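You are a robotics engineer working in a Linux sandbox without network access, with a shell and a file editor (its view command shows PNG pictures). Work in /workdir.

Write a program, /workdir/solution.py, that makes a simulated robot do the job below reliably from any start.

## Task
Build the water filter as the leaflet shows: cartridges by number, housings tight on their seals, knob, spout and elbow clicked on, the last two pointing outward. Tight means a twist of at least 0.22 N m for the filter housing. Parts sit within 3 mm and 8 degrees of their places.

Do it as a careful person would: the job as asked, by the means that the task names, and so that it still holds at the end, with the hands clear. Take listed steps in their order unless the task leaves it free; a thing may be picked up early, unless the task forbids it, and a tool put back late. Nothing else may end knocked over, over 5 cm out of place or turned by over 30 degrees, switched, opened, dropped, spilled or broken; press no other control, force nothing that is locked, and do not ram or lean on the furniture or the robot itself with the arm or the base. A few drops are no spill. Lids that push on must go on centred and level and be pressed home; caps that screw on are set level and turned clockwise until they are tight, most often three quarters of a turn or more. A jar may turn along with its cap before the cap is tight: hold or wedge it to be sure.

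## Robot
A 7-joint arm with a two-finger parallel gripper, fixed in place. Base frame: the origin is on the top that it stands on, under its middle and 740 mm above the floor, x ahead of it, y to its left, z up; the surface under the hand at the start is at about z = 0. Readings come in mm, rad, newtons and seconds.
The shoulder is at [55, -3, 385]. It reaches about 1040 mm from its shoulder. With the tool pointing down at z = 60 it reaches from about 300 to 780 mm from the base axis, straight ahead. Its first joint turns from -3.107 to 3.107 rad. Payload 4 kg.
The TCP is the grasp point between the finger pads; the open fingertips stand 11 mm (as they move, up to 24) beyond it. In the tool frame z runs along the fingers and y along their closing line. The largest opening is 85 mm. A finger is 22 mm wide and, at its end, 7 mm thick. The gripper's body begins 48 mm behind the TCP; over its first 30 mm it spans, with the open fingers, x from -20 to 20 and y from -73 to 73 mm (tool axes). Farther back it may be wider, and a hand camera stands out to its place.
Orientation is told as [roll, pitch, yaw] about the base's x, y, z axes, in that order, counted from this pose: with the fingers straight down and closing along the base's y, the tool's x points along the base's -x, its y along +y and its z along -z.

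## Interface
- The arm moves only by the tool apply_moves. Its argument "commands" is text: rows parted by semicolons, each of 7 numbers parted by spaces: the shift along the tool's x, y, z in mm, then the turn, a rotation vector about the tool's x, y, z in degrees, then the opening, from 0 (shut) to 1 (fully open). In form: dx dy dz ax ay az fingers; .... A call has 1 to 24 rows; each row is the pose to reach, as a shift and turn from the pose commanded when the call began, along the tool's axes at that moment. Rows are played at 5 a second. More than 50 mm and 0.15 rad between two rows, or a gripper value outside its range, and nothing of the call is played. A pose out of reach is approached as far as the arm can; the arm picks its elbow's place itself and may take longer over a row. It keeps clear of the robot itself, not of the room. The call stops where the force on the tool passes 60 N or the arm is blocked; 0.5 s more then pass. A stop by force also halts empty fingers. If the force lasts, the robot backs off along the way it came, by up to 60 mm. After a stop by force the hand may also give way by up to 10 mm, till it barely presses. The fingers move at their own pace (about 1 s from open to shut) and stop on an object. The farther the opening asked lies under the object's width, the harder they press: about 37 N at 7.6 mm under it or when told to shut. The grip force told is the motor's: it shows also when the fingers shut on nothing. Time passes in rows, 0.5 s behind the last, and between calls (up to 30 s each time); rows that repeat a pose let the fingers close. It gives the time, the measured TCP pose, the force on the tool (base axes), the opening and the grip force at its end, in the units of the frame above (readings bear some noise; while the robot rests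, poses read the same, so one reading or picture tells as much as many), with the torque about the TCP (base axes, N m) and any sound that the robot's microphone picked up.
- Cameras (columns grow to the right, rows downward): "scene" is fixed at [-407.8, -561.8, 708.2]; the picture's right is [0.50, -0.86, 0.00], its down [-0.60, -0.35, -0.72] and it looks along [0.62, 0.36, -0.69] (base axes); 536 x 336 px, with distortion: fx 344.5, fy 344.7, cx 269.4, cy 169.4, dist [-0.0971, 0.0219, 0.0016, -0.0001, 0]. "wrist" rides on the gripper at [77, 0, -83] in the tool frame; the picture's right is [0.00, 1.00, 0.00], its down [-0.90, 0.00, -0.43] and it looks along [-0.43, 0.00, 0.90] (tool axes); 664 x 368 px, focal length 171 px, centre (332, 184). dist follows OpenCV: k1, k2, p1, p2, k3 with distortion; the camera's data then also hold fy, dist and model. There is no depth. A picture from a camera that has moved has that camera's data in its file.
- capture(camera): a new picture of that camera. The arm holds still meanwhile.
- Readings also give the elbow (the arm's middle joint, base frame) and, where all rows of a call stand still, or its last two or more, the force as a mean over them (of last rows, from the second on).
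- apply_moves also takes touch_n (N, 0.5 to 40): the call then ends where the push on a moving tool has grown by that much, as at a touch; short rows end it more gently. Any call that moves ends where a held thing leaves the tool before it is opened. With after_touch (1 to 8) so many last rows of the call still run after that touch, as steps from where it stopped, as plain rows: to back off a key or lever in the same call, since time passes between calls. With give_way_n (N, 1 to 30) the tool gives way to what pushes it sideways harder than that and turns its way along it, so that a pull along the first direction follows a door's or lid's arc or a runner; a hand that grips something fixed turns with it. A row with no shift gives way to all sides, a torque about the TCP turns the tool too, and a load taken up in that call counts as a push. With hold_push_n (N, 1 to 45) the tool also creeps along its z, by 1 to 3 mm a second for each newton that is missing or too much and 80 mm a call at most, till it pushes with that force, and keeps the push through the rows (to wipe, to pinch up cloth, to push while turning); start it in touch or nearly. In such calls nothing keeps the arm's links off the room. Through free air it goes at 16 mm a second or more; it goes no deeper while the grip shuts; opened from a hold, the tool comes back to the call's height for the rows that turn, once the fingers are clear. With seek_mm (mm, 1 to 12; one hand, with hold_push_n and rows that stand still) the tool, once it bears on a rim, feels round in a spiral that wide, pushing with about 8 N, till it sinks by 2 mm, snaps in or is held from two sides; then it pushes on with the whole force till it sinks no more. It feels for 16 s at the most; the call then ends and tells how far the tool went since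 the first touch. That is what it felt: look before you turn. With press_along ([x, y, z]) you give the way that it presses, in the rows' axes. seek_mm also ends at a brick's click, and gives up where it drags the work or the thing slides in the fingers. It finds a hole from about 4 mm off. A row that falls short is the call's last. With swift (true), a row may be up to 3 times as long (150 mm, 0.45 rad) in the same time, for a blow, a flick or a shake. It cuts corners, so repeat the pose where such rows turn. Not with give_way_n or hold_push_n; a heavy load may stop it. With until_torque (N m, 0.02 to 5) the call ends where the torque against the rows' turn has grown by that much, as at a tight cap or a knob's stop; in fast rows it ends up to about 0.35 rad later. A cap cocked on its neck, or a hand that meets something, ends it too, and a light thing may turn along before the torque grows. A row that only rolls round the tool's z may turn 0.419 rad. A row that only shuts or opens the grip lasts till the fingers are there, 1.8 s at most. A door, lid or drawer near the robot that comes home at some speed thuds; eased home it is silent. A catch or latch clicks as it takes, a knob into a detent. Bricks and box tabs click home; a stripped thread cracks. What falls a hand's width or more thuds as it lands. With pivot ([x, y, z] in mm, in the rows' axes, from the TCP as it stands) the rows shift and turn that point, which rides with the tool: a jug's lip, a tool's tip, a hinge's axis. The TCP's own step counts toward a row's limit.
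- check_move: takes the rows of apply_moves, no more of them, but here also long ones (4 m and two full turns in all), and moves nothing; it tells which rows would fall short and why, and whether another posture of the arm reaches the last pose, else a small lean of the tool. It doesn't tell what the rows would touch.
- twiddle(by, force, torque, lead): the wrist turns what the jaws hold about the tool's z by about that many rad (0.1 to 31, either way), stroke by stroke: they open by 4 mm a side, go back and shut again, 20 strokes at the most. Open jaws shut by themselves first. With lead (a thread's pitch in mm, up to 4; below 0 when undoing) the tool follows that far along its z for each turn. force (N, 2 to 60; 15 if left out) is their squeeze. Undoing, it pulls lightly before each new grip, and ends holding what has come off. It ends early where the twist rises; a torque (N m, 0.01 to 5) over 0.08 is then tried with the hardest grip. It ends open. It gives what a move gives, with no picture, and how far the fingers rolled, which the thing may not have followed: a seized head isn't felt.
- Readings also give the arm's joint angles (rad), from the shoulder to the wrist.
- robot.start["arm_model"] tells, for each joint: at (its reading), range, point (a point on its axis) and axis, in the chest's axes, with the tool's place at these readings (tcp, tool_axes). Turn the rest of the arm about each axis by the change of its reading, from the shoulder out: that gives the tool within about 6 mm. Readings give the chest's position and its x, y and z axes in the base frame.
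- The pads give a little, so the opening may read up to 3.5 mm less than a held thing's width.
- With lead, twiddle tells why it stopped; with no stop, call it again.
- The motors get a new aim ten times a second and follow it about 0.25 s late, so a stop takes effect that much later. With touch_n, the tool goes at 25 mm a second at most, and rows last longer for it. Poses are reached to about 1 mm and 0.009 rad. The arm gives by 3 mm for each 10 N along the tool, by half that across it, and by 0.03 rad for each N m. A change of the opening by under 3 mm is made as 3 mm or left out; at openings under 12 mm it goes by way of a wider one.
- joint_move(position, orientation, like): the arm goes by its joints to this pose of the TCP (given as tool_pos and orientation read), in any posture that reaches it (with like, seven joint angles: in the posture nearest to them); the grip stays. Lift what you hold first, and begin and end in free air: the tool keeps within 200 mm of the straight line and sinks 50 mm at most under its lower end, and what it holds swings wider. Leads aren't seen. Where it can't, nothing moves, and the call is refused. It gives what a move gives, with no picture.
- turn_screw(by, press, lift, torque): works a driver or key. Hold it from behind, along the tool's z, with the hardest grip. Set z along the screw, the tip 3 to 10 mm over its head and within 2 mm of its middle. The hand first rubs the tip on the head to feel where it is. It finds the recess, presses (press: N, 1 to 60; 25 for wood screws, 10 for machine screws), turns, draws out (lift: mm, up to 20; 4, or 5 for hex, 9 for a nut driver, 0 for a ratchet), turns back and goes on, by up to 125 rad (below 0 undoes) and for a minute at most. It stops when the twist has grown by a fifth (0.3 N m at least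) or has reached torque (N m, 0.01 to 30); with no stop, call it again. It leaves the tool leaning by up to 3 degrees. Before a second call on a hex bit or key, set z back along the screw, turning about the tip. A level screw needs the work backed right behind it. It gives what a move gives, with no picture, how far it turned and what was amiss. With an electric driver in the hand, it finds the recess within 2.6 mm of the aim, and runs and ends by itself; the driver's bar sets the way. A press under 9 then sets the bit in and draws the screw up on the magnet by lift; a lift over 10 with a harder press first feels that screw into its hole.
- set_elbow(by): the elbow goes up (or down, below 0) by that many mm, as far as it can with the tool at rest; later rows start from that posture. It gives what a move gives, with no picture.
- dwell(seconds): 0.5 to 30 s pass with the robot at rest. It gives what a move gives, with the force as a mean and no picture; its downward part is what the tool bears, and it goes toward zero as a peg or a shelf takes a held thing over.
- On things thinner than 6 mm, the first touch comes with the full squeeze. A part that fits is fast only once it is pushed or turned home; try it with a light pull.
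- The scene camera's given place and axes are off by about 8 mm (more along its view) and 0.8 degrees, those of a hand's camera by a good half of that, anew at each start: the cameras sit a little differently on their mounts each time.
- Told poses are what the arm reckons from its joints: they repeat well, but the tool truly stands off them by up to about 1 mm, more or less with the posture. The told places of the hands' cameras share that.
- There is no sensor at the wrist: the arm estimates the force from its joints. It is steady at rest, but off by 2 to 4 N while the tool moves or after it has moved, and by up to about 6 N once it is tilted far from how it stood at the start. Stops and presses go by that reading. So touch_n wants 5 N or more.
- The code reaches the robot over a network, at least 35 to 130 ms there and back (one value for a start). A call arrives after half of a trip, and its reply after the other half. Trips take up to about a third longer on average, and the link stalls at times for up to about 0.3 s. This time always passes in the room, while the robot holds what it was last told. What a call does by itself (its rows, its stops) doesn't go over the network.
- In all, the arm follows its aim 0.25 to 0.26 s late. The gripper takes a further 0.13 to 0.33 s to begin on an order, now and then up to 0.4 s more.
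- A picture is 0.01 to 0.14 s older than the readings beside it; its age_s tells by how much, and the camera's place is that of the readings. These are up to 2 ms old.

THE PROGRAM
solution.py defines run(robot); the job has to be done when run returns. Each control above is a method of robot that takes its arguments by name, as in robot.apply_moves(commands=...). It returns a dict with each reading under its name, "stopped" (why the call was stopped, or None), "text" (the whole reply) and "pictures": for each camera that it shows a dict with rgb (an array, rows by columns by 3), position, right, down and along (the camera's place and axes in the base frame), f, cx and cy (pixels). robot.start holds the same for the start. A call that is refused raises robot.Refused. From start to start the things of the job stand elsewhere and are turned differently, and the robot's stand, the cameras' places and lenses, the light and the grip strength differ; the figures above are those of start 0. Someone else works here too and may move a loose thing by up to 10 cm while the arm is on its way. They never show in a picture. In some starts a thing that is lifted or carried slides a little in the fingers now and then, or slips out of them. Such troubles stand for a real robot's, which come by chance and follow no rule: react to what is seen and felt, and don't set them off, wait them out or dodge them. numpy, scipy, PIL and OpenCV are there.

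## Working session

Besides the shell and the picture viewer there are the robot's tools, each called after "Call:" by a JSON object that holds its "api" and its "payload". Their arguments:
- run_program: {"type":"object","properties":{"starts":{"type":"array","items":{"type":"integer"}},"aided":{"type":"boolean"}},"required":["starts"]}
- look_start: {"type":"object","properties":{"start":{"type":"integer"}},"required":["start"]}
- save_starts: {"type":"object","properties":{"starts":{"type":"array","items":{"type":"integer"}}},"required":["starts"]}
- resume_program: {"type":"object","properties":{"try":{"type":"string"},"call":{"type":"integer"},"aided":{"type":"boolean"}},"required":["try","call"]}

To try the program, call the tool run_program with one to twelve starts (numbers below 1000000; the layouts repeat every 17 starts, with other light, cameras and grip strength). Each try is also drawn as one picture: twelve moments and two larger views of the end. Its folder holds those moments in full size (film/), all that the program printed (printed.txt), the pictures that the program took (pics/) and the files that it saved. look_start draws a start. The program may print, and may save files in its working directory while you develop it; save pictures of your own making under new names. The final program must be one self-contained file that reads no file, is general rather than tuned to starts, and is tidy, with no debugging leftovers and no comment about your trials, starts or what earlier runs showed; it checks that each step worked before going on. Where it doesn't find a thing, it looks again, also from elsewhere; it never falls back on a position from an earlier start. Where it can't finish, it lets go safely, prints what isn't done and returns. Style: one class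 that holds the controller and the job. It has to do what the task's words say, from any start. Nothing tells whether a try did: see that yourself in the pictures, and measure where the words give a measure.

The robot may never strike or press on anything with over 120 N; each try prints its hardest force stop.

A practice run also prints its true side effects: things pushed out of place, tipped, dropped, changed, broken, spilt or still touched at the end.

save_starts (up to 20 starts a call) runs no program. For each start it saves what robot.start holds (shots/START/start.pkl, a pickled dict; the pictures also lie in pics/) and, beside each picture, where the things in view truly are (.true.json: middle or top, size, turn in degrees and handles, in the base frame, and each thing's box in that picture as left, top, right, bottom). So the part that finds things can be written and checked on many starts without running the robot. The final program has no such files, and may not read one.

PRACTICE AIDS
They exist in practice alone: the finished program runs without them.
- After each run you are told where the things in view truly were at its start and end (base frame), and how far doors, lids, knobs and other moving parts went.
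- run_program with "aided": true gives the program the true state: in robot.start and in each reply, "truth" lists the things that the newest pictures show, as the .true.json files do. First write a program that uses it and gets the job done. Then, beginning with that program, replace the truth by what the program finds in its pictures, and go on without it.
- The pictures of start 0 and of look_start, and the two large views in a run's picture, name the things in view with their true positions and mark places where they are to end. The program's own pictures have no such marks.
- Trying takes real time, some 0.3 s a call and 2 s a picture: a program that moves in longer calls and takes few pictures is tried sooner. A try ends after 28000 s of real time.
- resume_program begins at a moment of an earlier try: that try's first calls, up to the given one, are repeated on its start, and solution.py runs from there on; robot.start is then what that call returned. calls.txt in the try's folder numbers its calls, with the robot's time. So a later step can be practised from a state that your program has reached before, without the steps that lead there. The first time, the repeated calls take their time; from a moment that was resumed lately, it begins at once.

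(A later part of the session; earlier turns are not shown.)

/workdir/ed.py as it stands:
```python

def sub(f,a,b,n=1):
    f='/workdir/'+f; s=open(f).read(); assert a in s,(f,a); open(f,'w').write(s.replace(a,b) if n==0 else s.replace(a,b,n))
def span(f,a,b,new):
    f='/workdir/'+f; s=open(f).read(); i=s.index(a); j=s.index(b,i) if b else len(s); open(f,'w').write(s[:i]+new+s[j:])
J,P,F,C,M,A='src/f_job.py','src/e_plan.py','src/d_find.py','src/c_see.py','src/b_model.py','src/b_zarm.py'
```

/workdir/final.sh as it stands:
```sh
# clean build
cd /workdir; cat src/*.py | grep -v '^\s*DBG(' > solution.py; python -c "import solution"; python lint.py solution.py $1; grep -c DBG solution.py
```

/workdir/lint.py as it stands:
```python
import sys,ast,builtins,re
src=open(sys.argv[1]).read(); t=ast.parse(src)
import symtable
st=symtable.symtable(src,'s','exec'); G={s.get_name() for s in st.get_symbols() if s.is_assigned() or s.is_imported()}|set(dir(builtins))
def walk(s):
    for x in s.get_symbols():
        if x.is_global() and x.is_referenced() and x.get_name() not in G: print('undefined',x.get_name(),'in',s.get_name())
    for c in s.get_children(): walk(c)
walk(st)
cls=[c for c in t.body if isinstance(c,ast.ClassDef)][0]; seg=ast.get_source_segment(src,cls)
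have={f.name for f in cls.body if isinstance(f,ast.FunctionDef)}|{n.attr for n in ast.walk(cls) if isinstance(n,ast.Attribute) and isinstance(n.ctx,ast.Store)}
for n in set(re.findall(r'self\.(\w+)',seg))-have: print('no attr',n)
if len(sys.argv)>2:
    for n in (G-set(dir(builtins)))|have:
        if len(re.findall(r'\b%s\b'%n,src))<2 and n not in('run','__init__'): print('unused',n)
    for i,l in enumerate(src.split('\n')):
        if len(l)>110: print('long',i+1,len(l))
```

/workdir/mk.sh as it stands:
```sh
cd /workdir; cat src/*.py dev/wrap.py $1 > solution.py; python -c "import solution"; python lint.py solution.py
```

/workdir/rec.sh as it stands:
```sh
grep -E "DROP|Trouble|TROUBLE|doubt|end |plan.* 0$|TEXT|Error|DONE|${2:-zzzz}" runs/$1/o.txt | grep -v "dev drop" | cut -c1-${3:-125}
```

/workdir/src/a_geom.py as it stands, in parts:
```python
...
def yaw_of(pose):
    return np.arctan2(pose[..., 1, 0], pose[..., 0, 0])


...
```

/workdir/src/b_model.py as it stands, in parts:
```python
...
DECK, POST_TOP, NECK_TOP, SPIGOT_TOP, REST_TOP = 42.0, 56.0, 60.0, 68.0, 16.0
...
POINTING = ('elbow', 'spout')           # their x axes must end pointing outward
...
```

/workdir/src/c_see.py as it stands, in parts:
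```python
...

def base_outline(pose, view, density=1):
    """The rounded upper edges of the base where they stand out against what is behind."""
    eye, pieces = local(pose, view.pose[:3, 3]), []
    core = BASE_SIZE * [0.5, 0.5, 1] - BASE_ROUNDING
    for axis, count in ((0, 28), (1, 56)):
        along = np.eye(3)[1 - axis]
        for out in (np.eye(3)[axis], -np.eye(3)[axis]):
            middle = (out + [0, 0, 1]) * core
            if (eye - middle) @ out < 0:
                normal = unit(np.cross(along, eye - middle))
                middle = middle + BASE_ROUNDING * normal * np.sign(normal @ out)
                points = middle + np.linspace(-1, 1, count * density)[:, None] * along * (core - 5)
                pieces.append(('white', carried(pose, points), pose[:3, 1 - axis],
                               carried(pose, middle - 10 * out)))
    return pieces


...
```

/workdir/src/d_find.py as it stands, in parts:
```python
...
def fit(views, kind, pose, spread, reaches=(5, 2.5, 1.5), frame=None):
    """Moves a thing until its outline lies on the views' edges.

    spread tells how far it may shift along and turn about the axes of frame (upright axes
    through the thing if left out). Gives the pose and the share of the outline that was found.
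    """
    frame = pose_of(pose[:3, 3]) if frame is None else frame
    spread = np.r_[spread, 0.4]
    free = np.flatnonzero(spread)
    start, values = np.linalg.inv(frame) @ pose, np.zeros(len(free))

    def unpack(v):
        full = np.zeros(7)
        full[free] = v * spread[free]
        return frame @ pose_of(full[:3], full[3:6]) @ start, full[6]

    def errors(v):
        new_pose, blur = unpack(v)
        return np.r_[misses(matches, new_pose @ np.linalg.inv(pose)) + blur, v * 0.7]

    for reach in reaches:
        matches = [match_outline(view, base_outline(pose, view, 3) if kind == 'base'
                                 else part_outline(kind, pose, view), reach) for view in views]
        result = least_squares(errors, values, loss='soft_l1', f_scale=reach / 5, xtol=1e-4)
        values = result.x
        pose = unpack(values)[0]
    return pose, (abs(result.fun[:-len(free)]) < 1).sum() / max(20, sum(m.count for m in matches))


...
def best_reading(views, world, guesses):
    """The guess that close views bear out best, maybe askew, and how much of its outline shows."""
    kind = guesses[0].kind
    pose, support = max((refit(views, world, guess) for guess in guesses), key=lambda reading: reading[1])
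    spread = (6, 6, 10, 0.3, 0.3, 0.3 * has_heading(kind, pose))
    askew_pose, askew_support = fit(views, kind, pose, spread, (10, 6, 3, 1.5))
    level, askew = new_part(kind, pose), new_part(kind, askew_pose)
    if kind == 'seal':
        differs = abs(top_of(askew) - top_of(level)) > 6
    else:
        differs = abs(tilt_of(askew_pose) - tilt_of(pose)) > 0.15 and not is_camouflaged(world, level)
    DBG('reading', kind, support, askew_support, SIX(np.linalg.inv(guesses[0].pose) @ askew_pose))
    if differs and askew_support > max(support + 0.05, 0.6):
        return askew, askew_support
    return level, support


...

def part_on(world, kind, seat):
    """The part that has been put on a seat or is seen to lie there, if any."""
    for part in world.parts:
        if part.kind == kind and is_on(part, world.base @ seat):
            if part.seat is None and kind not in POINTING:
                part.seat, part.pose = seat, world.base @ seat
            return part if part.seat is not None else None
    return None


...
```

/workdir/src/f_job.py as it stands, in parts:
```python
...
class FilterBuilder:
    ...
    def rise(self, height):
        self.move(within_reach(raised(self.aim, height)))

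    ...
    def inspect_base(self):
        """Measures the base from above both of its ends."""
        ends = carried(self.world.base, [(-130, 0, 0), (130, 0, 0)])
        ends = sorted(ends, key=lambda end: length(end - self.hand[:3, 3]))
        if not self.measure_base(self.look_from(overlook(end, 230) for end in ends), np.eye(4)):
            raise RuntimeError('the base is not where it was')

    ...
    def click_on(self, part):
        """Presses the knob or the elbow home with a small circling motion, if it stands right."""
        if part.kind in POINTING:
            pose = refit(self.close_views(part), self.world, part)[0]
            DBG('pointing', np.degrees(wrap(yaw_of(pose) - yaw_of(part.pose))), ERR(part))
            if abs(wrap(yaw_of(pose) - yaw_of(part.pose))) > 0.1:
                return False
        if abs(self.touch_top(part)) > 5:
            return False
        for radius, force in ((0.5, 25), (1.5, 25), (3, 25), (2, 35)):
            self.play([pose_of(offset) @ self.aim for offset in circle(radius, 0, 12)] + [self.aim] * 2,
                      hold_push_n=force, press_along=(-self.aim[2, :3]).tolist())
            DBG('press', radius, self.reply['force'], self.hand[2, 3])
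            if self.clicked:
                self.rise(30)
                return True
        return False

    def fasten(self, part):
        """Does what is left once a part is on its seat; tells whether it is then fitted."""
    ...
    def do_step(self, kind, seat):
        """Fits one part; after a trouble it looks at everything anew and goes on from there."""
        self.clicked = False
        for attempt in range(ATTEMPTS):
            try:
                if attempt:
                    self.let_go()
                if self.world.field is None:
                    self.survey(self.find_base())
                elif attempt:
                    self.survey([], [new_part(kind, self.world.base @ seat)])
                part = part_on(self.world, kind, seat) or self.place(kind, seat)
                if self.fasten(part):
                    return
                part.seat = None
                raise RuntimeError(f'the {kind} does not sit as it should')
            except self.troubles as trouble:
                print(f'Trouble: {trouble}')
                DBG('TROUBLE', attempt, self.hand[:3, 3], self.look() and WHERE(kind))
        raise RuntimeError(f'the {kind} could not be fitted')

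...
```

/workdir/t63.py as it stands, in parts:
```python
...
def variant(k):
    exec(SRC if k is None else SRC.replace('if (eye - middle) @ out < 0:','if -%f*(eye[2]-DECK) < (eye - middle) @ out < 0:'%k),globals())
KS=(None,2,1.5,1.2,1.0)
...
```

```bash
cd /workdir && cp -r src src_v4 && python - <<'E'
exec(open('ed.py').read())
sub(C,'''def base_outline(pose, view, density=1):
    """The rounded upper edges of the base where they stand out against what is behind."""''','''def base_outline(pose, view, density=1, slant=np.inf):
    """The base's rounded upper edges that stand out against the table, seen at up to a slant (a tangent)."""''')
sub(C,"if (eye - middle) @ out < 0:","if 0 < (middle - eye) @ out < slant * (eye[2] - DECK):")
sub(F,"base_outline(pose, view, 3) if","base_outline(pose, view, 3, 1.5) if")
sub(F,'''    if differs and askew_support > max(support + 0.05, 0.6):''','''    if differs and askew_support > max(support + (0.05 if kind == 'seal' else 0.25), 0.6):''')
sub(F,'''def part_on(world, kind, seat):
    """The part that has been put on a seat or is seen to lie there, if any."""''','''def part_on(world, kind, seat, clicked):
    """The part that has been put on a seat or is seen to lie there; one that points must have clicked."""''')
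sub(F,"if part.seat is None and kind not in POINTING:","if part.seat is None and (clicked or kind not in POINTING):")
sub(J,"part_on(self.world, kind, seat) or","part_on(self.world, kind, seat, self.clicked) or")
sub(J,'''if it stands right."""
        if part.kind in POINTING:''','''if it stands right."""
        self.inspect_base()
        if part.kind in POINTING:''')
sub(J,"yaw_of(part.pose))) > 0.1:","yaw_of(part.pose))) > 0.08:")
sub(J,'''            if self.clicked:
                self.rise(30)
                return True
        return False

    def fasten''','''            if self.clicked:
                break
        self.rise(30)
        return self.clicked

    def fasten''')
E
grep -n "def move_base" -A8 src/*.py; grep -n "def overlook" -A14 src/*.py; ./final.sh all; ./mk.sh
```

```text
src/e_plan.py:372:def move_base(world, pose):
src/e_plan.py-373-    world.base = pose
src/e_plan.py-374-    for part in world.parts:
src/e_plan.py-375-        if part.seat is not None:
src/e_plan.py-376-            part.pose = pose @ part.seat
src/e_plan.py-377-
src/e_plan.py-378-
src/e_plan.py:282:def overlook(point, height):
src/e_plan.py-283-    """A pose of the hand that has the camera over a point and the wrist at an easy distance."""
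src/e_plan.py-284-    offset, (x, y) = 120, point[:2] - SHOULDER[:2]
src/e_plan.py-285-    headings = np.array([0, 1.3, 2.4])
src/e_plan.py-286-    across, ahead = offset * np.sin(headings), offset * np.cos(headings)
src/e_plan.py-287-    radii = np.sqrt(np.maximum(x * x + y * y - across ** 2, 0)) - ahead
src/e_plan.py-288-    best = (abs(radii - 480) + 25 * headings).argmin()
src/e_plan.py-289-    radius = np.clip(radii[best], 320, 640)
src/e_plan.py-290-    bearing = np.arctan2(y, x) - np.arctan2(across[best], radius + ahead[best])
src/e_plan.py-291-    return from_polar((np.clip(bearing, -2.3, 1.5), radius, height, headings[best], -0.2, 0))
src/e_plan.py-292-
src/e_plan.py-293-
src/e_plan.py-294-def viewpoint(place, heading):
src/e_plan.py-295-    """An upright pose of the hand, as near to a place as it can be while well within reach."""
src/e_plan.py-296-    polar = to_polar(hand_pose(place, heading) @ pose_of((-15, 0, 0)))
0
```

Call:
{"api": "run_program", "payload": {"starts": [301,307,310,311,312,313,314,315,316], "aided": true}}

```text
start 301: the program ran to its end; ended at 988 s after 420 calls; force stops 0; side effects: none; picture: runs/048_start301/film.png
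truly, at the start (base frame, mm): water filter base middle [237.0, 357.0, 34.0], turned -85.0 degrees; housing seal middle [398.0, 349.0, 19.0], turned -86.0 degrees; sediment cartridge middle [280.0, 586.0, 50.0], turned -75.0 degrees; housing seal middle [405.0, 259.0, 19.0], turned -86.0 degrees; carbon cartridge middle [185.0, 603.0, 50.0], turned -75.0 degrees; housing seal middle [412.0, 170.0, 19.0], turned -86.0 degrees; mineral cartridge middle [399.0, 562.0, 50.0], turned 71.0 degrees; filter housing middle [190.0, 112.0, 58.0], turned -70.0 degrees; filter housing middle [312.0, 100.0, 58.0], turned -148.0 degrees; filter housing middle [416.0, 20.0, 58.0], turned -87.0 degrees; gooseneck spout middle [241.0, -29.0, 65.0], turned -45.0 degrees; inlet elbow middle [287.0, 729.0, 18.0], turned -38.0 degrees; flow knob middle [267.0, 666.0, 13.0], turned -145.0 degrees; leaflet middle [562.0, 337.0, 133.0], turned -88.0 degrees; seal rest middle [405.0, 259.0, 8.0], turned -86.0 degrees
truly, at the end (base frame, mm): water filter base middle [235.0, 356.0, 34.0], turned -86.0 degrees; housing seal middle [237.0, 442.0, 44.0], turned -59.0 degrees; sediment cartridge middle [237.0, 441.0, 92.0], turned -51.0 degrees; carbon cartridge middle [243.0, 356.0, 92.0], turned -86.0 degrees; mineral cartridge middle [248.0, 272.0, 92.0], turned 70.0 degrees; filter housing middle [249.0, 272.0, 104.0], turned -45.0 degrees; filter housing middle [243.0, 356.0, 104.0], turned -107.0 degrees; filter housing middle [237.0, 441.0, 104.0], turned -41.0 degrees; gooseneck spout middle [272.0, 192.0, 107.0], turned -86.0 degrees; inlet elbow middle [233.0, 510.0, 60.0], turned -87.0 degrees; flow knob middle [218.0, 208.0, 55.0], turned -13.0 degrees; seal rest middle [404.0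, 260.0, 8.0], turned -86.0 degrees; leaflet middle [562.0, 337.0, 133.0], turned -88.0 degrees

start 307: the program ran to its end; ended at 1002 s after 423 calls; force stops 0; side effects: none; picture: runs/048_start307/film.png
truly, at the start (base frame, mm): water filter base middle [436.0, -77.0, 34.0], turned -49.0 degrees; housing seal middle [473.0, 58.0, 19.0], turned -46.0 degrees; sediment cartridge middle [328.0, 183.0, 50.0], turned -75.0 degrees; housing seal middle [535.0, -7.0, 19.0], turned -46.0 degrees; carbon cartridge middle [238.0, 28.0, 50.0], turned 37.0 degrees; housing seal middle [598.0, -72.0, 19.0], turned -46.0 degrees; mineral cartridge middle [402.0, 153.0, 50.0], turned 132.0 degrees; filter housing middle [441.0, -307.0, 58.0], turned -142.0 degrees; filter housing middle [653.0, -259.0, 58.0], turned -44.0 degrees; filter housing middle [742.0, -153.0, 58.0], turned -17.0 degrees; gooseneck spout middle [529.0, -436.0, 65.0], turned -152.0 degrees; inlet elbow middle [154.0, 224.0, 18.0], turned 155.0 degrees; flow knob middle [371.0, 231.0, 13.0], turned -34.0 degrees; leaflet middle [667.0, 147.0, 133.0], turned -45.0 degrees; seal rest middle [535.0, -7.0, 8.0], turned -46.0 degrees
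truly, at the end (base frame, mm): water filter base middle [434.0, -78.0, 34.0], turned -48.0 degrees; housing seal middle [497.0, -135.0, 44.0], turned -69.0 degrees; sediment cartridge middle [382.0, -9.0, 92.0], turned -81.0 degrees; carbon cartridge middle [440.0, -72.0, 92.0], turned 7.0 degrees; mineral cartridge middle [497.0, -136.0, 92.0], turned 92.0 degrees; filter housing middle [383.0, -9.0, 104.0], turned -114.0 degrees; filter housing middle [496.0, -136.0, 104.0], turned -79.0 degrees; filter housing middle [439.0, -72.0, 104.0], turned -40.0 degrees; gooseneck spout middle [564.0, -184.0, 107.0], turned -48.0 degrees; inlet elbow middle [337.0, 42.0, 60.0], turned -49.0 degrees; flow knob middle [511.0, -204.0, 55.0], turned -154.0 degrees; seal rest middle [535.0, -6.0, 8.0], turned -46.0 degrees; leaflet middle [667.0, 147.0, 133.0], turned -45.0 degrees

start 310: the program ran to its end; ended at 1270 s after 543 calls; force stops 0; side effects: none; picture: runs/048_start310/film.png
truly, at the start (base frame, mm): water filter base middle [413.0, -97.0, 34.0], turned -39.0 degrees; housing seal middle [464.0, 77.0, 19.0], turned -51.0 degrees; sediment cartridge middle [370.0, 115.0, 50.0], turned 109.0 degrees; housing seal middle [520.0, 7.0, 19.0], turned -51.0 degrees; carbon cartridge middle [243.0, 50.0, 50.0], turned 76.0 degrees; housing seal middle [576.0, -64.0, 19.0], turned -51.0 degrees; mineral cartridge middle [297.0, 226.0, 50.0], turned 97.0 degrees; filter housing middle [583.0, -263.0, 58.0], turned -31.0 degrees; filter housing middle [667.0, -202.0, 58.0], turned -45.0 degrees; filter housing middle [754.0, -79.0, 58.0], turned 163.0 degrees; gooseneck spout middle [489.0, -393.0, 65.0], turned 39.0 degrees; inlet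 elbow middle [232.0, 134.0, 18.0], turned 32.0 degrees; flow knob middle [213.0, 269.0, 13.0], turned 36.0 degrees; leaflet middle [610.0, 214.0, 133.0], turned -44.0 degrees; seal rest middle [520.0, 7.0, 8.0], turned -51.0 degrees
truly, at the end (base frame, mm): water filter base middle [411.0, -97.0, 34.0], turned -39.0 degrees; sediment cartridge middle [351.0, -37.0, 92.0], turned 75.0 degrees; housing seal middle [351.0, -38.0, 44.0], turned -46.0 degrees; carbon cartridge middle [417.0, -91.0, 92.0], turned 56.0 degrees; housing seal middle [482.0, -145.0, 44.0], turned -67.0 degrees; mineral cartridge middle [482.0, -145.0, 92.0], turned 44.0 degrees; filter housing middle [482.0, -145.0, 104.0], turned -81.0 degrees; filter housing middle [416.0, -91.0, 104.0], turned -56.0 degrees; filter housing middle [351.0, -37.0, 104.0], turned 132.0 degrees; gooseneck spout middle [556.0, -182.0, 107.0], turned -39.0 degrees; inlet elbow middle [297.0, 6.0, 60.0], turned -39.0 degrees; flow knob middle [508.0, -210.0, 55.0], turned -24.0 degrees; seal rest middle [520.0, 6.0, 8.0], turned -51.0 degrees

start 311: the program ran to its end; ended at 918 s after 387 calls; force stops 0; side effects: none; picture: runs/048_start311/film.png
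truly, at the start (base frame, mm): water filter base middle [65.0, -316.0, 34.0], turned -143.0 degrees; housing seal middle [196.0, -370.0, 19.0], turned -124.0 degrees; sediment cartridge middle [276.0, -336.0, 50.0], turned 71.0 degrees; housing seal middle [146.0, -444.0, 19.0], turned -124.0 degrees; carbon cartridge middle [183.0, -112.0, 50.0], turned -1.0 degrees; housing seal middle [95.0, -519.0, 19.0], turned -124.0 degrees; mineral cartridge middle [301.0, -222.0, 50.0], turned -54.0 degrees; filter housing middle [-264.0, -373.0, 58.0], turned -133.0 degrees; filter housing middle [-103.0, -513.0, 58.0], turned -62.0 degrees; filter housing middle [62.0, -651.0, 58.0], turned 164.0 degrees; gooseneck spout middle [-308.0, -471.0, 65.0], turned 111.0 degrees; inlet elbow middle [274.0, -128.0, 18.0], turned -44.0 degrees; flow knob middle [430.0, -259.0, 13.0], turned -19.0 degrees; seal rest middle [146.0, -444.0, 8.0], turned -124.0 degrees; leaflet middle [314.0, -520.0, 133.0], turned -135.0 degrees
truly, at the end (base frame, mm): water filter base middle [63.0, -312.0, 34.0], turned -144.0 degrees; housing seal middle [137.0, -268.0, 44.0], turned -101.0 degrees; sediment cartridge middle [137.0, -269.0, 92.0], turned 90.0 degrees; carbon cartridge middle [68.0, -318.0, 92.0], turned -68.0 degrees; mineral cartridge middle [-2.0, -368.0, 92.0], turned -115.0 degrees; filter housing middle [136.0, -269.0, 104.0], turned -103.0 degrees; filter housing middle [67.0, -318.0, 104.0], turned -83.0 degrees; filter housing middle [-2.0, -367.0, 104.0], turned 171.0 degrees; gooseneck spout middle [-57.0, -429.0, 107.0], turned -144.0 degrees; inlet elbow middle [192.0, -229.0, 60.0], turned -145.0 degrees; flow knob middle [-72.0, -374.0, 55.0], turned 120.0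 degrees; seal rest middle [145.0, -444.0, 8.0], turned -124.0 degrees; leaflet middle [314.0, -520.0, 133.0], turned -135.0 degrees

start 312: the program ran to its end; ended at 888 s after 369 calls; force stops 0; side effects: none; picture: runs/048_start312/film.png
truly, at the start (base frame, mm): water filter base middle [296.0, -129.0, 34.0], turned -92.0 degrees; housing seal middle [414.0, -86.0, 19.0], turned -94.0 degrees; sediment cartridge middle [310.0, 80.0, 50.0], turned -171.0 degrees; housing seal middle [408.0, -176.0, 19.0], turned -94.0 degrees; carbon cartridge middle [178.0, 94.0, 50.0], turned 159.0 degrees; housing seal middle [402.0, -266.0, 19.0], turned -94.0 degrees; mineral cartridge middle [499.0, 102.0, 50.0], turned 132.0 degrees; filter housing middle [120.0, -301.0, 58.0], turned 57.0 degrees; filter housing middle [251.0, -371.0, 58.0], turned -88.0 degrees; filter housing middle [396.0, -498.0, 58.0], turned 29.0 degrees; gooseneck spout middle [154.0, -386.0, 65.0], turned -170.0 degrees; inlet elbow middle [255.0, 200.0, 18.0], turned 102.0 degrees; flow knob middle [342.0, 144.0, 13.0], turned 160.0 degrees; scrap tray middle [350.0, 353.0, 11.0], turned -90.0 degrees; new cartridge middle [220.0, 365.0, 41.0], turned -180.0 degrees; leaflet middle [575.0, 553.0, 133.0], turned -90.0 degrees
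truly, at the end (base frame, mm): water filter base middle [293.0, -129.0, 34.0], turned -92.0 degrees; sediment cartridge middle [304.0, -44.0, 92.0], turned 157.0 degrees; carbon cartridge middle [302.0, -129.0, 92.0], turned 89.0 degrees; mineral cartridge middle [298.0, -214.0, 92.0], turned -27.0 degrees; filter housing middle [304.0, -44.0, 104.0], turned 99.0 degrees; filter housing middle [301.0, -129.0, 104.0], turned -120.0 degrees; filter housing middle [298.0, -214.0, 104.0], turned -9.0 degrees; gooseneck spout middle [314.0, -295.0, 107.0], turned -91.0 degrees; inlet elbow middle [307.0, 24.0, 60.0], turned -94.0 degrees; flow knob middle [261.0, -274.0, 55.0], turned 19.0 degrees; seal rest middle [409.0, -174.0, 8.0], turned -94.0 degrees; leaflet middle [568.0, -158.0, 133.0], turned -87.0 degrees

start 313: the program ran to its end; ended at 1131 s after 497 calls; force stops 0; side effects: none; picture: runs/048_start313/film.png
truly, at the start (base frame, mm): water filter base middle [268.0, 264.0, 34.0], turned -103.0 degrees; housing seal middle [405.0, 304.0, 19.0], turned -90.0 degrees; sediment cartridge middle [275.0, 523.0, 50.0], turned -3.0 degrees; housing seal middle [405.0, 214.0, 19.0], turned -90.0 degrees; carbon cartridge middle [112.0, 491.0, 50.0], turned -161.0 degrees; housing seal middle [406.0, 124.0, 19.0], turned -90.0 degrees; mineral cartridge middle [396.0, 519.0, 50.0], turned 42.0 degrees; filter housing middle [189.0, 24.0, 58.0], turned 34.0 degrees; filter housing middle [303.0, -70.0, 58.0], turned 179.0 degrees; filter housing middle [389.0, -79.0, 58.0], turned 23.0 degrees; gooseneck spout middle [160.0, -111.0, 65.0], turned 102.0 degrees; inlet elbow middle [88.0, 565.0, 18.0], turned 82.0 degrees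; flow knob middle [499.0, 575.0, 13.0], turned -41.0 degrees; seal rest middle [405.0, 214.0, 8.0], turned -90.0 degrees; leaflet middle [586.0, 250.0, 133.0], turned -90.0 degrees; new cartridge middle [220.0, 765.0, 41.0], turned -180.0 degrees
truly, at the end (base frame, mm): water filter base middle [265.0, 259.0, 34.0], turned -104.0 degrees; sediment cartridge middle [294.0, 339.0, 92.0], turned -13.0 degrees; carbon cartridge middle [273.0, 257.0, 92.0], turned 159.0 degrees; mineral cartridge middle [252.0, 175.0, 92.0], turned 32.0 degrees; filter housing middle [252.0, 175.0, 104.0], turned 74.0 degrees; filter housing middle [273.0, 257.0, 104.0], turned -113.0 degrees; filter housing middle [294.0, 339.0, 104.0], turned 81.0 degrees; gooseneck spout middle [250.0, 92.0, 107.0], turned -104.0 degrees; inlet elbow middle [311.0, 406.0, 60.0], turned -105.0 degrees; flow knob middle [203.0, 124.0, 55.0], turned 28.0 degrees; seal rest middle [405.0, 214.0, 8.0], turned -90.0 degrees; leaflet middle [586.0, 250.0, 133.0], turned -90.0 degrees

start 314: the program ran to its end; ended at 1032 s after 426 calls; force stops 0; side effects: none; picture: runs/048_start314/film.png
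truly, at the start (base frame, mm): water filter base middle [258.0, -225.0, 34.0], turned -85.0 degrees; housing seal middle [405.0, -186.0, 19.0], turned -93.0 degrees; sediment cartridge middle [292.0, 11.0, 50.0], turned -72.0 degrees; housing seal middle [401.0, -276.0, 19.0], turned -93.0 degrees; carbon cartridge middle [229.0, 71.0, 50.0], turned -159.0 degrees; housing seal middle [397.0, -366.0, 19.0], turned -93.0 degrees; mineral cartridge middle [443.0, -52.0, 50.0], turned -172.0 degrees; filter housing middle [139.0, -470.0, 58.0], turned -57.0 degrees; filter housing middle [342.0, -459.0, 58.0], turned -52.0 degrees; filter housing middle [417.0, -545.0, 58.0], turned -180.0 degrees; gooseneck spout middle [222.0, -563.0, 65.0], turned -136.0 degrees; inlet elbow middle [147.0, 37.0, 18.0], turned -62.0 degrees; flow knob middle [366.0, 109.0, 13.0], turned 77.0 degrees; leaflet middle [576.0, -218.0, 133.0], turned -90.0 degrees; seal rest middle [401.0, -276.0, 8.0], turned -93.0 degrees
truly, at the end (base frame, mm): water filter base middle [256.0, -224.0, 34.0], turned -85.0 degrees; sediment cartridge middle [257.0, -139.0, 92.0], turned -108.0 degrees; carbon cartridge middle [264.0, -224.0, 92.0], turned 131.0 degrees; mineral cartridge middle [271.0, -309.0, 92.0], turned 78.0 degrees; filter housing middle [264.0, -224.0, 104.0], turned -50.0 degrees; filter housing middle [257.0, -139.0, 104.0], turned -53.0 degrees; filter housing middle [271.0, -308.0, 104.0], turned 141.0 degrees; gooseneck spout middle [296.0, -387.0, 107.0], turned -86.0 degrees; inlet elbow middle [251.0, -71.0, 60.0], turned -85.0 degrees; flow knob middle [241.0, -372.0, 55.0], turned -54.0 degrees; seal rest middle [403.0, -276.0, 8.0], turned -92.0 degrees; leaflet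 middle [576.0, -218.0, 133.0], turned -90.0 degrees

start 315: the program ran to its end; ended at 838 s after 345 calls; force stops 0; side effects: none; picture: runs/048_start315/film.png
truly, at the start (base frame, mm): water filter base middle [389.0, 65.0, 34.0], turned -126.0 degrees; housing seal middle [607.0, 40.0, 19.0], turned -134.0 degrees; sediment cartridge middle [704.0, 120.0, 50.0], turned -148.0 degrees; housing seal middle [545.0, -25.0, 19.0], turned -134.0 degrees; carbon cartridge middle [572.0, 249.0, 50.0], turned 33.0 degrees; housing seal middle [483.0, -90.0, 19.0], turned -134.0 degrees; mineral cartridge middle [766.0, 201.0, 50.0], turned 72.0 degrees; filter housing middle [204.0, -100.0, 58.0], turned -151.0 degrees; filter housing middle [281.0, -153.0, 58.0], turned -137.0 degrees; filter housing middle [311.0, -294.0, 58.0], turned -7.0 degrees; gooseneck spout middle [186.0, -212.0, 65.0], turned -112.0 degrees; inlet elbow middle [487.0, 313.0, 18.0], turned -111.0 degrees; flow knob middle [606.0, 177.0, 13.0], turned 83.0 degrees; seal rest middle [545.0, -25.0, 8.0], turned -134.0 degrees
truly, at the end (base frame, mm): water filter base middle [383.0, 60.0, 34.0], turned -127.0 degrees; sediment cartridge middle [440.0, 124.0, 92.0], turned -149.0 degrees; carbon cartridge middle [389.0, 55.0, 92.0], turned 22.0 degrees; mineral cartridge middle [339.0, -13.0, 92.0], turned -39.0 degrees; filter housing middle [339.0, -13.0, 104.0], turned -71.0 degrees; filter housing middle [389.0, 56.0, 104.0], turned -89.0 degrees; filter housing middle [440.0, 124.0, 104.0], turned 41.0 degrees; gooseneck spout middle [305.0, -88.0, 107.0], turned -127.0 degrees; inlet elbow middle [481.0, 179.0, 60.0], turned -128.0 degrees;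 flow knob middle [274.0, -41.0, 55.0], turned 2.0 degrees; seal rest middle [545.0, -24.0, 8.0], turned -134.0 degrees; leaflet middle [639.0, -155.0, 133.0], turned -133.0 degrees

start 316: the program ran to its end; ended at 958 s after 419 calls; force stops 0; side effects: none; picture: runs/048_start316/film.png
truly, at the start (base frame, mm): water filter base middle [403.0, 78.0, 34.0], turned -145.0 degrees; housing seal middle [590.0, 14.0, 19.0], turned -135.0 degrees; sediment cartridge middle [633.0, 159.0, 50.0], turned -87.0 degrees; housing seal middle [526.0, -49.0, 19.0], turned -135.0 degrees; carbon cartridge middle [432.0, 289.0, 50.0], turned -162.0 degrees; housing seal middle [462.0, -113.0, 19.0], turned -135.0 degrees; mineral cartridge middle [619.0, 236.0, 50.0], turned 163.0 degrees; filter housing middle [215.0, -82.0, 58.0], turned -136.0 degrees; filter housing middle [386.0, -172.0, 58.0], turned -47.0 degrees; filter housing middle [311.0, -262.0, 58.0], turned -72.0 degrees; gooseneck spout middle [146.0, -175.0, 65.0], turned 93.0 degrees; inlet elbow middle [518.0, 270.0, 18.0], turned -140.0 degrees; flow knob middle [702.0, 263.0, 13.0], turned 12.0 degrees
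truly, at the end (base frame, mm): water filter base middle [401.0, 78.0, 34.0], turned -145.0 degrees; sediment cartridge middle [475.0, 119.0, 92.0], turned -138.0 degrees; housing seal middle [335.0, 23.0, 44.0], turned -169.0 degrees; carbon cartridge middle [406.0, 71.0, 92.0], turned 178.0 degrees; housing seal middle [405.0, 72.0, 45.0], turned -117.0 degrees; mineral cartridge middle [336.0, 22.0, 92.0], turned 141.0 degrees; filter housing middle [336.0, 22.0, 104.0], turned -70.0 degrees; filter housing middle [476.0, 119.0, 104.0], turned -14.0 degrees; filter housing middle [406.0, 71.0, 104.0], turned -19.0 degrees; gooseneck spout middle [280.0, -38.0, 107.0], turned -145.0 degrees; inlet elbow middle [532.0, 159.0, 60.0], turned -145.0 degrees; flow knob middle [266.0, 16.0, 55.0], turned 63.0 degrees; seal rest middle [526.0, -43.0, 8.0], turned -135.0 degrees; leaflet middle [647.0, -163.0, 133.0], turned -131.0 degrees
```

```bash
cd /workdir && for r in runs/048_*; do r=${r#runs/}; echo == $r; ./rec.sh $r "MOVED|pointing|Trouble|Giving" | grep -v " doubt \|torque grew" | cut -c1-140 | head -24; echo probes $(grep -c " probe " runs/$r/o.txt); done
```

```text
== 048_start301
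296 TEXT apply_moves stopped in row 14: the held thing left the tool; the commanded pose is now the measured one
Trouble: the knob slipped out of the fingers
297 MOVED flow knob [267 666 13] [457 116 15] tilt 10
297 TROUBLE 0 [190.6 170.2 253] [457 116 15] tilt 10;
302 MOVED flow knob [457 116 15] [471 104 13] tilt 0
408 pointing -0.93 true [0.9 -1.4 1] tilt 0 yaw -1
420 DONE sed 0 car 1 min 1 hou 1 hou 1 hou 1 kno 0 spo 1/y0 elb 1/y-1
probes 13
== 048_start307
307 plan elbow 21.9 16 [0.88 283 32.4 -1.33 0.21 -0.1] 0
321 MOVED inlet elbow [154 224 18] [341 219 18] tilt 0
343 pointing 6.84 true [0.7 -1.1 1] tilt 0 yaw 6
Trouble: the elbow does not sit as it should
344 TROUBLE 0 [325.8 38.8 139.8] [336 41 61] tilt 0;
412 pointing -0.32 true [1.5 -1.1 1] tilt 0 yaw -1
423 DONE sed 1 car 1 min 0 hou 1 hou 1 hou 1 kno 1 spo 1/y0 elb 0/y-1
probes 14
== 048_start310
183 TEXT apply_moves stopped in row 11: the held thing left the tool; the commanded pose is now the measured one
Trouble: the mineral slipped out of the fingers
184 MOVED mineral cartridge [297 226 50] [408 170 23] tilt 93
184 TROUBLE 0 [364.8 149.2 291.1] [408 170 23] tilt 93;
Trouble: no mineral was found
238 TROUBLE 1 [367 129.6 180] [410 169 18] tilt 90;
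277 end mineral 0 0.73 
279 end mineral 100 3.22 
279 plan mineral 29.9 34 [0.16 552.3 29.5 2.6 -0.63 0] 0
295 MOVED mineral cartridge [408 170 23] [359 155 50] tilt 0
450 plan elbow 19.1 26 [0.69 258 28 0.15 0.1 0] 0
454 MOVED inlet elbow [232 134 18] [149 96 18] tilt 0
Trouble: the elbow is not where it was
455 TROUBLE 0 [240.9 141.4 71] [149 96 18] tilt 0;
493 plan elbow 25.9 26 [0.57 261.1 35 -0.26 0.42 -0] 0
509 MOVED inlet elbow [232 134 18] [364 150 18] tilt 0
532 pointing -0.61 true [0.5 -0.1 1] tilt 0 yaw 0
543 DONE sed 1 car 1 min 1 hou 1 hou 1 hou 1 kno 1 spo 1/y0 elb 1/y0
probes 9
== 048_start311
376 pointing 0.28 true [0.4 0.7 1] tilt 0 yaw 1
387 DONE sed 1 car 1 min 1 hou 1 hou 1 hou 2 kno 2 spo 2/y0 elb 1/y-1
probes 11
== 048_start312
358 pointing -1.38 true [-0.4 0.7 1] tilt 0 yaw -2
369 DONE sed 0 car 1 min 0 hou 1 hou 1 hou 1 kno 0 spo 1/y1 elb 1/y-2
probes 9
== 048_start313
Trouble: the spout did not go onto its seat
405 TROUBLE 0 [256.6 107.9 209.5] [254 98 144] tilt 5;
413 MOVED gooseneck spout [254 98 144] [354 -13 65] tilt 0
487 pointing -2.14 true [-0 0 1] tilt 0 yaw -1
497 DONE sed 1 car 0 min 0 hou 1 hou 1 hou 1 kno 0 spo 1/y0 elb 1/y-1
probes 26
== 048_start314
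348 plan elbow 45.7 43 [0.49 309 35.9 0.03 0.73 -0] 0
352 MOVED inlet elbow [147 37 18] [164 119 18] tilt 0
Trouble: the elbow is not where it was
353 TROUBLE 0 [171.5 52.2 70.1] [164 119 18] tilt 0;
415 pointing 0.1 true [-0.2 0.7 1] tilt 0 yaw 0
426 DONE sed 1 car 1 min 1 hou 1 hou 1 hou 1 kno 1 spo 1/y-1 elb 1/y0
probes 9
== 048_start315
260 MOVED water filter base [389 65 34] [383 60 34] tilt 0
334 pointing -2.66 true [0.7 -0.2 1] tilt 0 yaw -2
345 DONE sed 1 car 0 min 1 hou 1 hou 1 hou 1 kno 1 spo 1/y0 elb 1/y-1
probes 9
== 048_start316
298 MOVED flow knob [702 263 13] [759 307 13] tilt 0
Trouble: the fingers missed the knob
302 TROUBLE 0 [689.3 259.7 28.4] [759 307 13] tilt 0;
358 TEXT unwound [-0.74 1 0.37 2.44 2 -1 0.48] [-1.02 0.37 0 1.39 0 1.39 0]
409 pointing -0.92 true [0.1 0.4 1] tilt 0 yaw 0
419 DONE sed 1 car 1 min 1 hou 2 hou 1 hou 1 kno 1 spo 1/y0 elb 1/y0
probes 9
```

```bash
cd /workdir; ./rec.sh 048_start313 "locate|load|base |plan|probe" | awk '$1>345 && $1<470' | cut -c1-130; echo; ./rec.sh 048_start310 "locate|load|base |plan|reading" | awk '$1>183 && $1<282' | cut -c1-130
```

```text
346 plan spout 12.4 8 [-1.04 255.1 129.1 -0.27 0.31 0] 1
349 locate spout 0.82 true [-0.1 -0.5 -0.9] tilt 0 yaw 1 
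351 locate spout 0.74 true [0.3 -0.8 -0.9] tilt 0 yaw 2 
358 base 0.99 [-0.59 0.22]
358 load spout true [4.8 0.2 -0.9] tilt 3 yaw 0
361 probe [0 0] 56
364 probe [0 4.5] 55.9
367 probe [0 0] 56.1
370 probe [1.5 0] 55.9
373 probe [-1.5 0] 55.9
376 probe [0 1.5] 55.8
379 probe [0 -1.5] 56
382 probe [3 0] 56.2
385 probe [-3 0] 55.7
388 probe [4.5 0] 56.1
391 probe [-4.5 0] 55.6
394 probe [1.5 1.5] 56.1
397 probe [-1.5 1.5] 55.9
400 probe [1.5 -1.5] 56.4
403 probe [-1.5 -1.5] 56.5
405 TROUBLE 0 [256.6 107.9 209.5] [254 98 144] tilt 5;
435 base 0.99 [0.67 -0.48]
441 doubt spout inf 0.04 [134.9 27.8 107.9] 0 true [103.3 -116.3 -42.9] tilt 0 yaw -65
445 doubt spout 1.47 0.69 [236.5 172.3 65.9] 0 true [-0.7 -0.5 -0.9] tilt 0 yaw 1
445 plan spout 6.29 8 [-0.04 344.4 111.7 0.02 0.1 0] 1
447 locate spout 0.74 true [1.2 -0.4 -0.9] tilt 0 yaw -0 
449 locate spout 0.72 true [0.5 -0.5 -0.9] tilt 0 yaw 1 
456 base 1 [-0.24 0.72]
456 load spout true [0.8 -0.6 -0.4] tilt 0 yaw 1
459 probe [0 0] 43.3
462 plan elbow 13 26 [1.62 454.2 35 2.68 0.42 0] 1
465 locate elbow 0.87 true [0.5 -0.4 0] tilt 0 yaw 1 
467 locate elbow 0.83 true [0.8 -0.5 0] tilt 0 yaw -0 

184 TROUBLE 0 [364.8 149.2 291.1] [408 170 23] tilt 93;
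212 base 1 [-0.08 -0.08]
217 reading mineral 0 0 [0 -0 0 0 -0 -0]
217 doubt mineral inf 0 [85.1 8.15 92] 0 true [-73.4 313.9 -74] tilt 90
221 reading mineral 0.44 0.43 [-1.7 -0.8 1.7 0.2 0.3 0.4]
221 doubt mineral 0.81 0.44 [-218.8 187.4 17] 1.57 true [47.6 -17.5 1] tilt 90
225 reading mineral 0.21 0.25 [1.1 1 -0.3 -3.7 -2.9 0]
225 doubt mineral 0.68 0.21 [-203.3 192.8 50] 0 true [32.2 -11.8 -32] tilt 90
229 reading mineral 0.39 0.42 [-2.9 -1.2 -0.2 -0.6 8.4 -1.4]
229 doubt mineral 0.66 0.39 [-102 225.1 17] 1.57 true [-66.6 27.5 1] tilt 90
233 reading mineral 0.2 0.29 [22.9 0.5 6.7 5.7 -21.1 -25.1]
233 doubt mineral 0.55 0.2 [-212.6 227 17] 1.57 true [17.6 -44.2 1] tilt 90
237 reading mineral 0.22 0.27 [-13.2 -0.3 -2.2 3 12.6 -2.1]
237 doubt mineral 0.53 0.22 [-190 160.1 17] 1.57 true [42.6 21.8 1] tilt 90
238 TROUBLE 1 [367 129.6 180] [410 169 18] tilt 90;
265 base 1 [-0.06 0.08]
271 reading mineral 0 0 [-0 -0 0 0 0 0]
271 doubt mineral inf 0 [85.1 7.93 92] 0 true [-73.3 313.9 -74] tilt 90
275 reading mineral 0.86 0.85 [2.6 1.4 -0.5 0.7 -1.2 0.4]
275 doubt mineral 1.59 0.86 [-171.2 203 17] 1.57 true [0.8 0.5 1] tilt 90
277 end mineral 0 0.73 
279 end mineral 100 3.22 
279 plan mineral 29.9 34 [0.16 552.3 29.5 2.6 -0.63 0] 0
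```

```bash
cd /workdir && ./final.sh all; grep -n "DBG\|truth\|open(\|pickle" solution.py; grep -c "^class " solution.py; md5sum solution.py; cp solution.py dev/clean_049.py
```

```text
0
1
2c208f6540c48e683f59db22703d6889  solution.py
```

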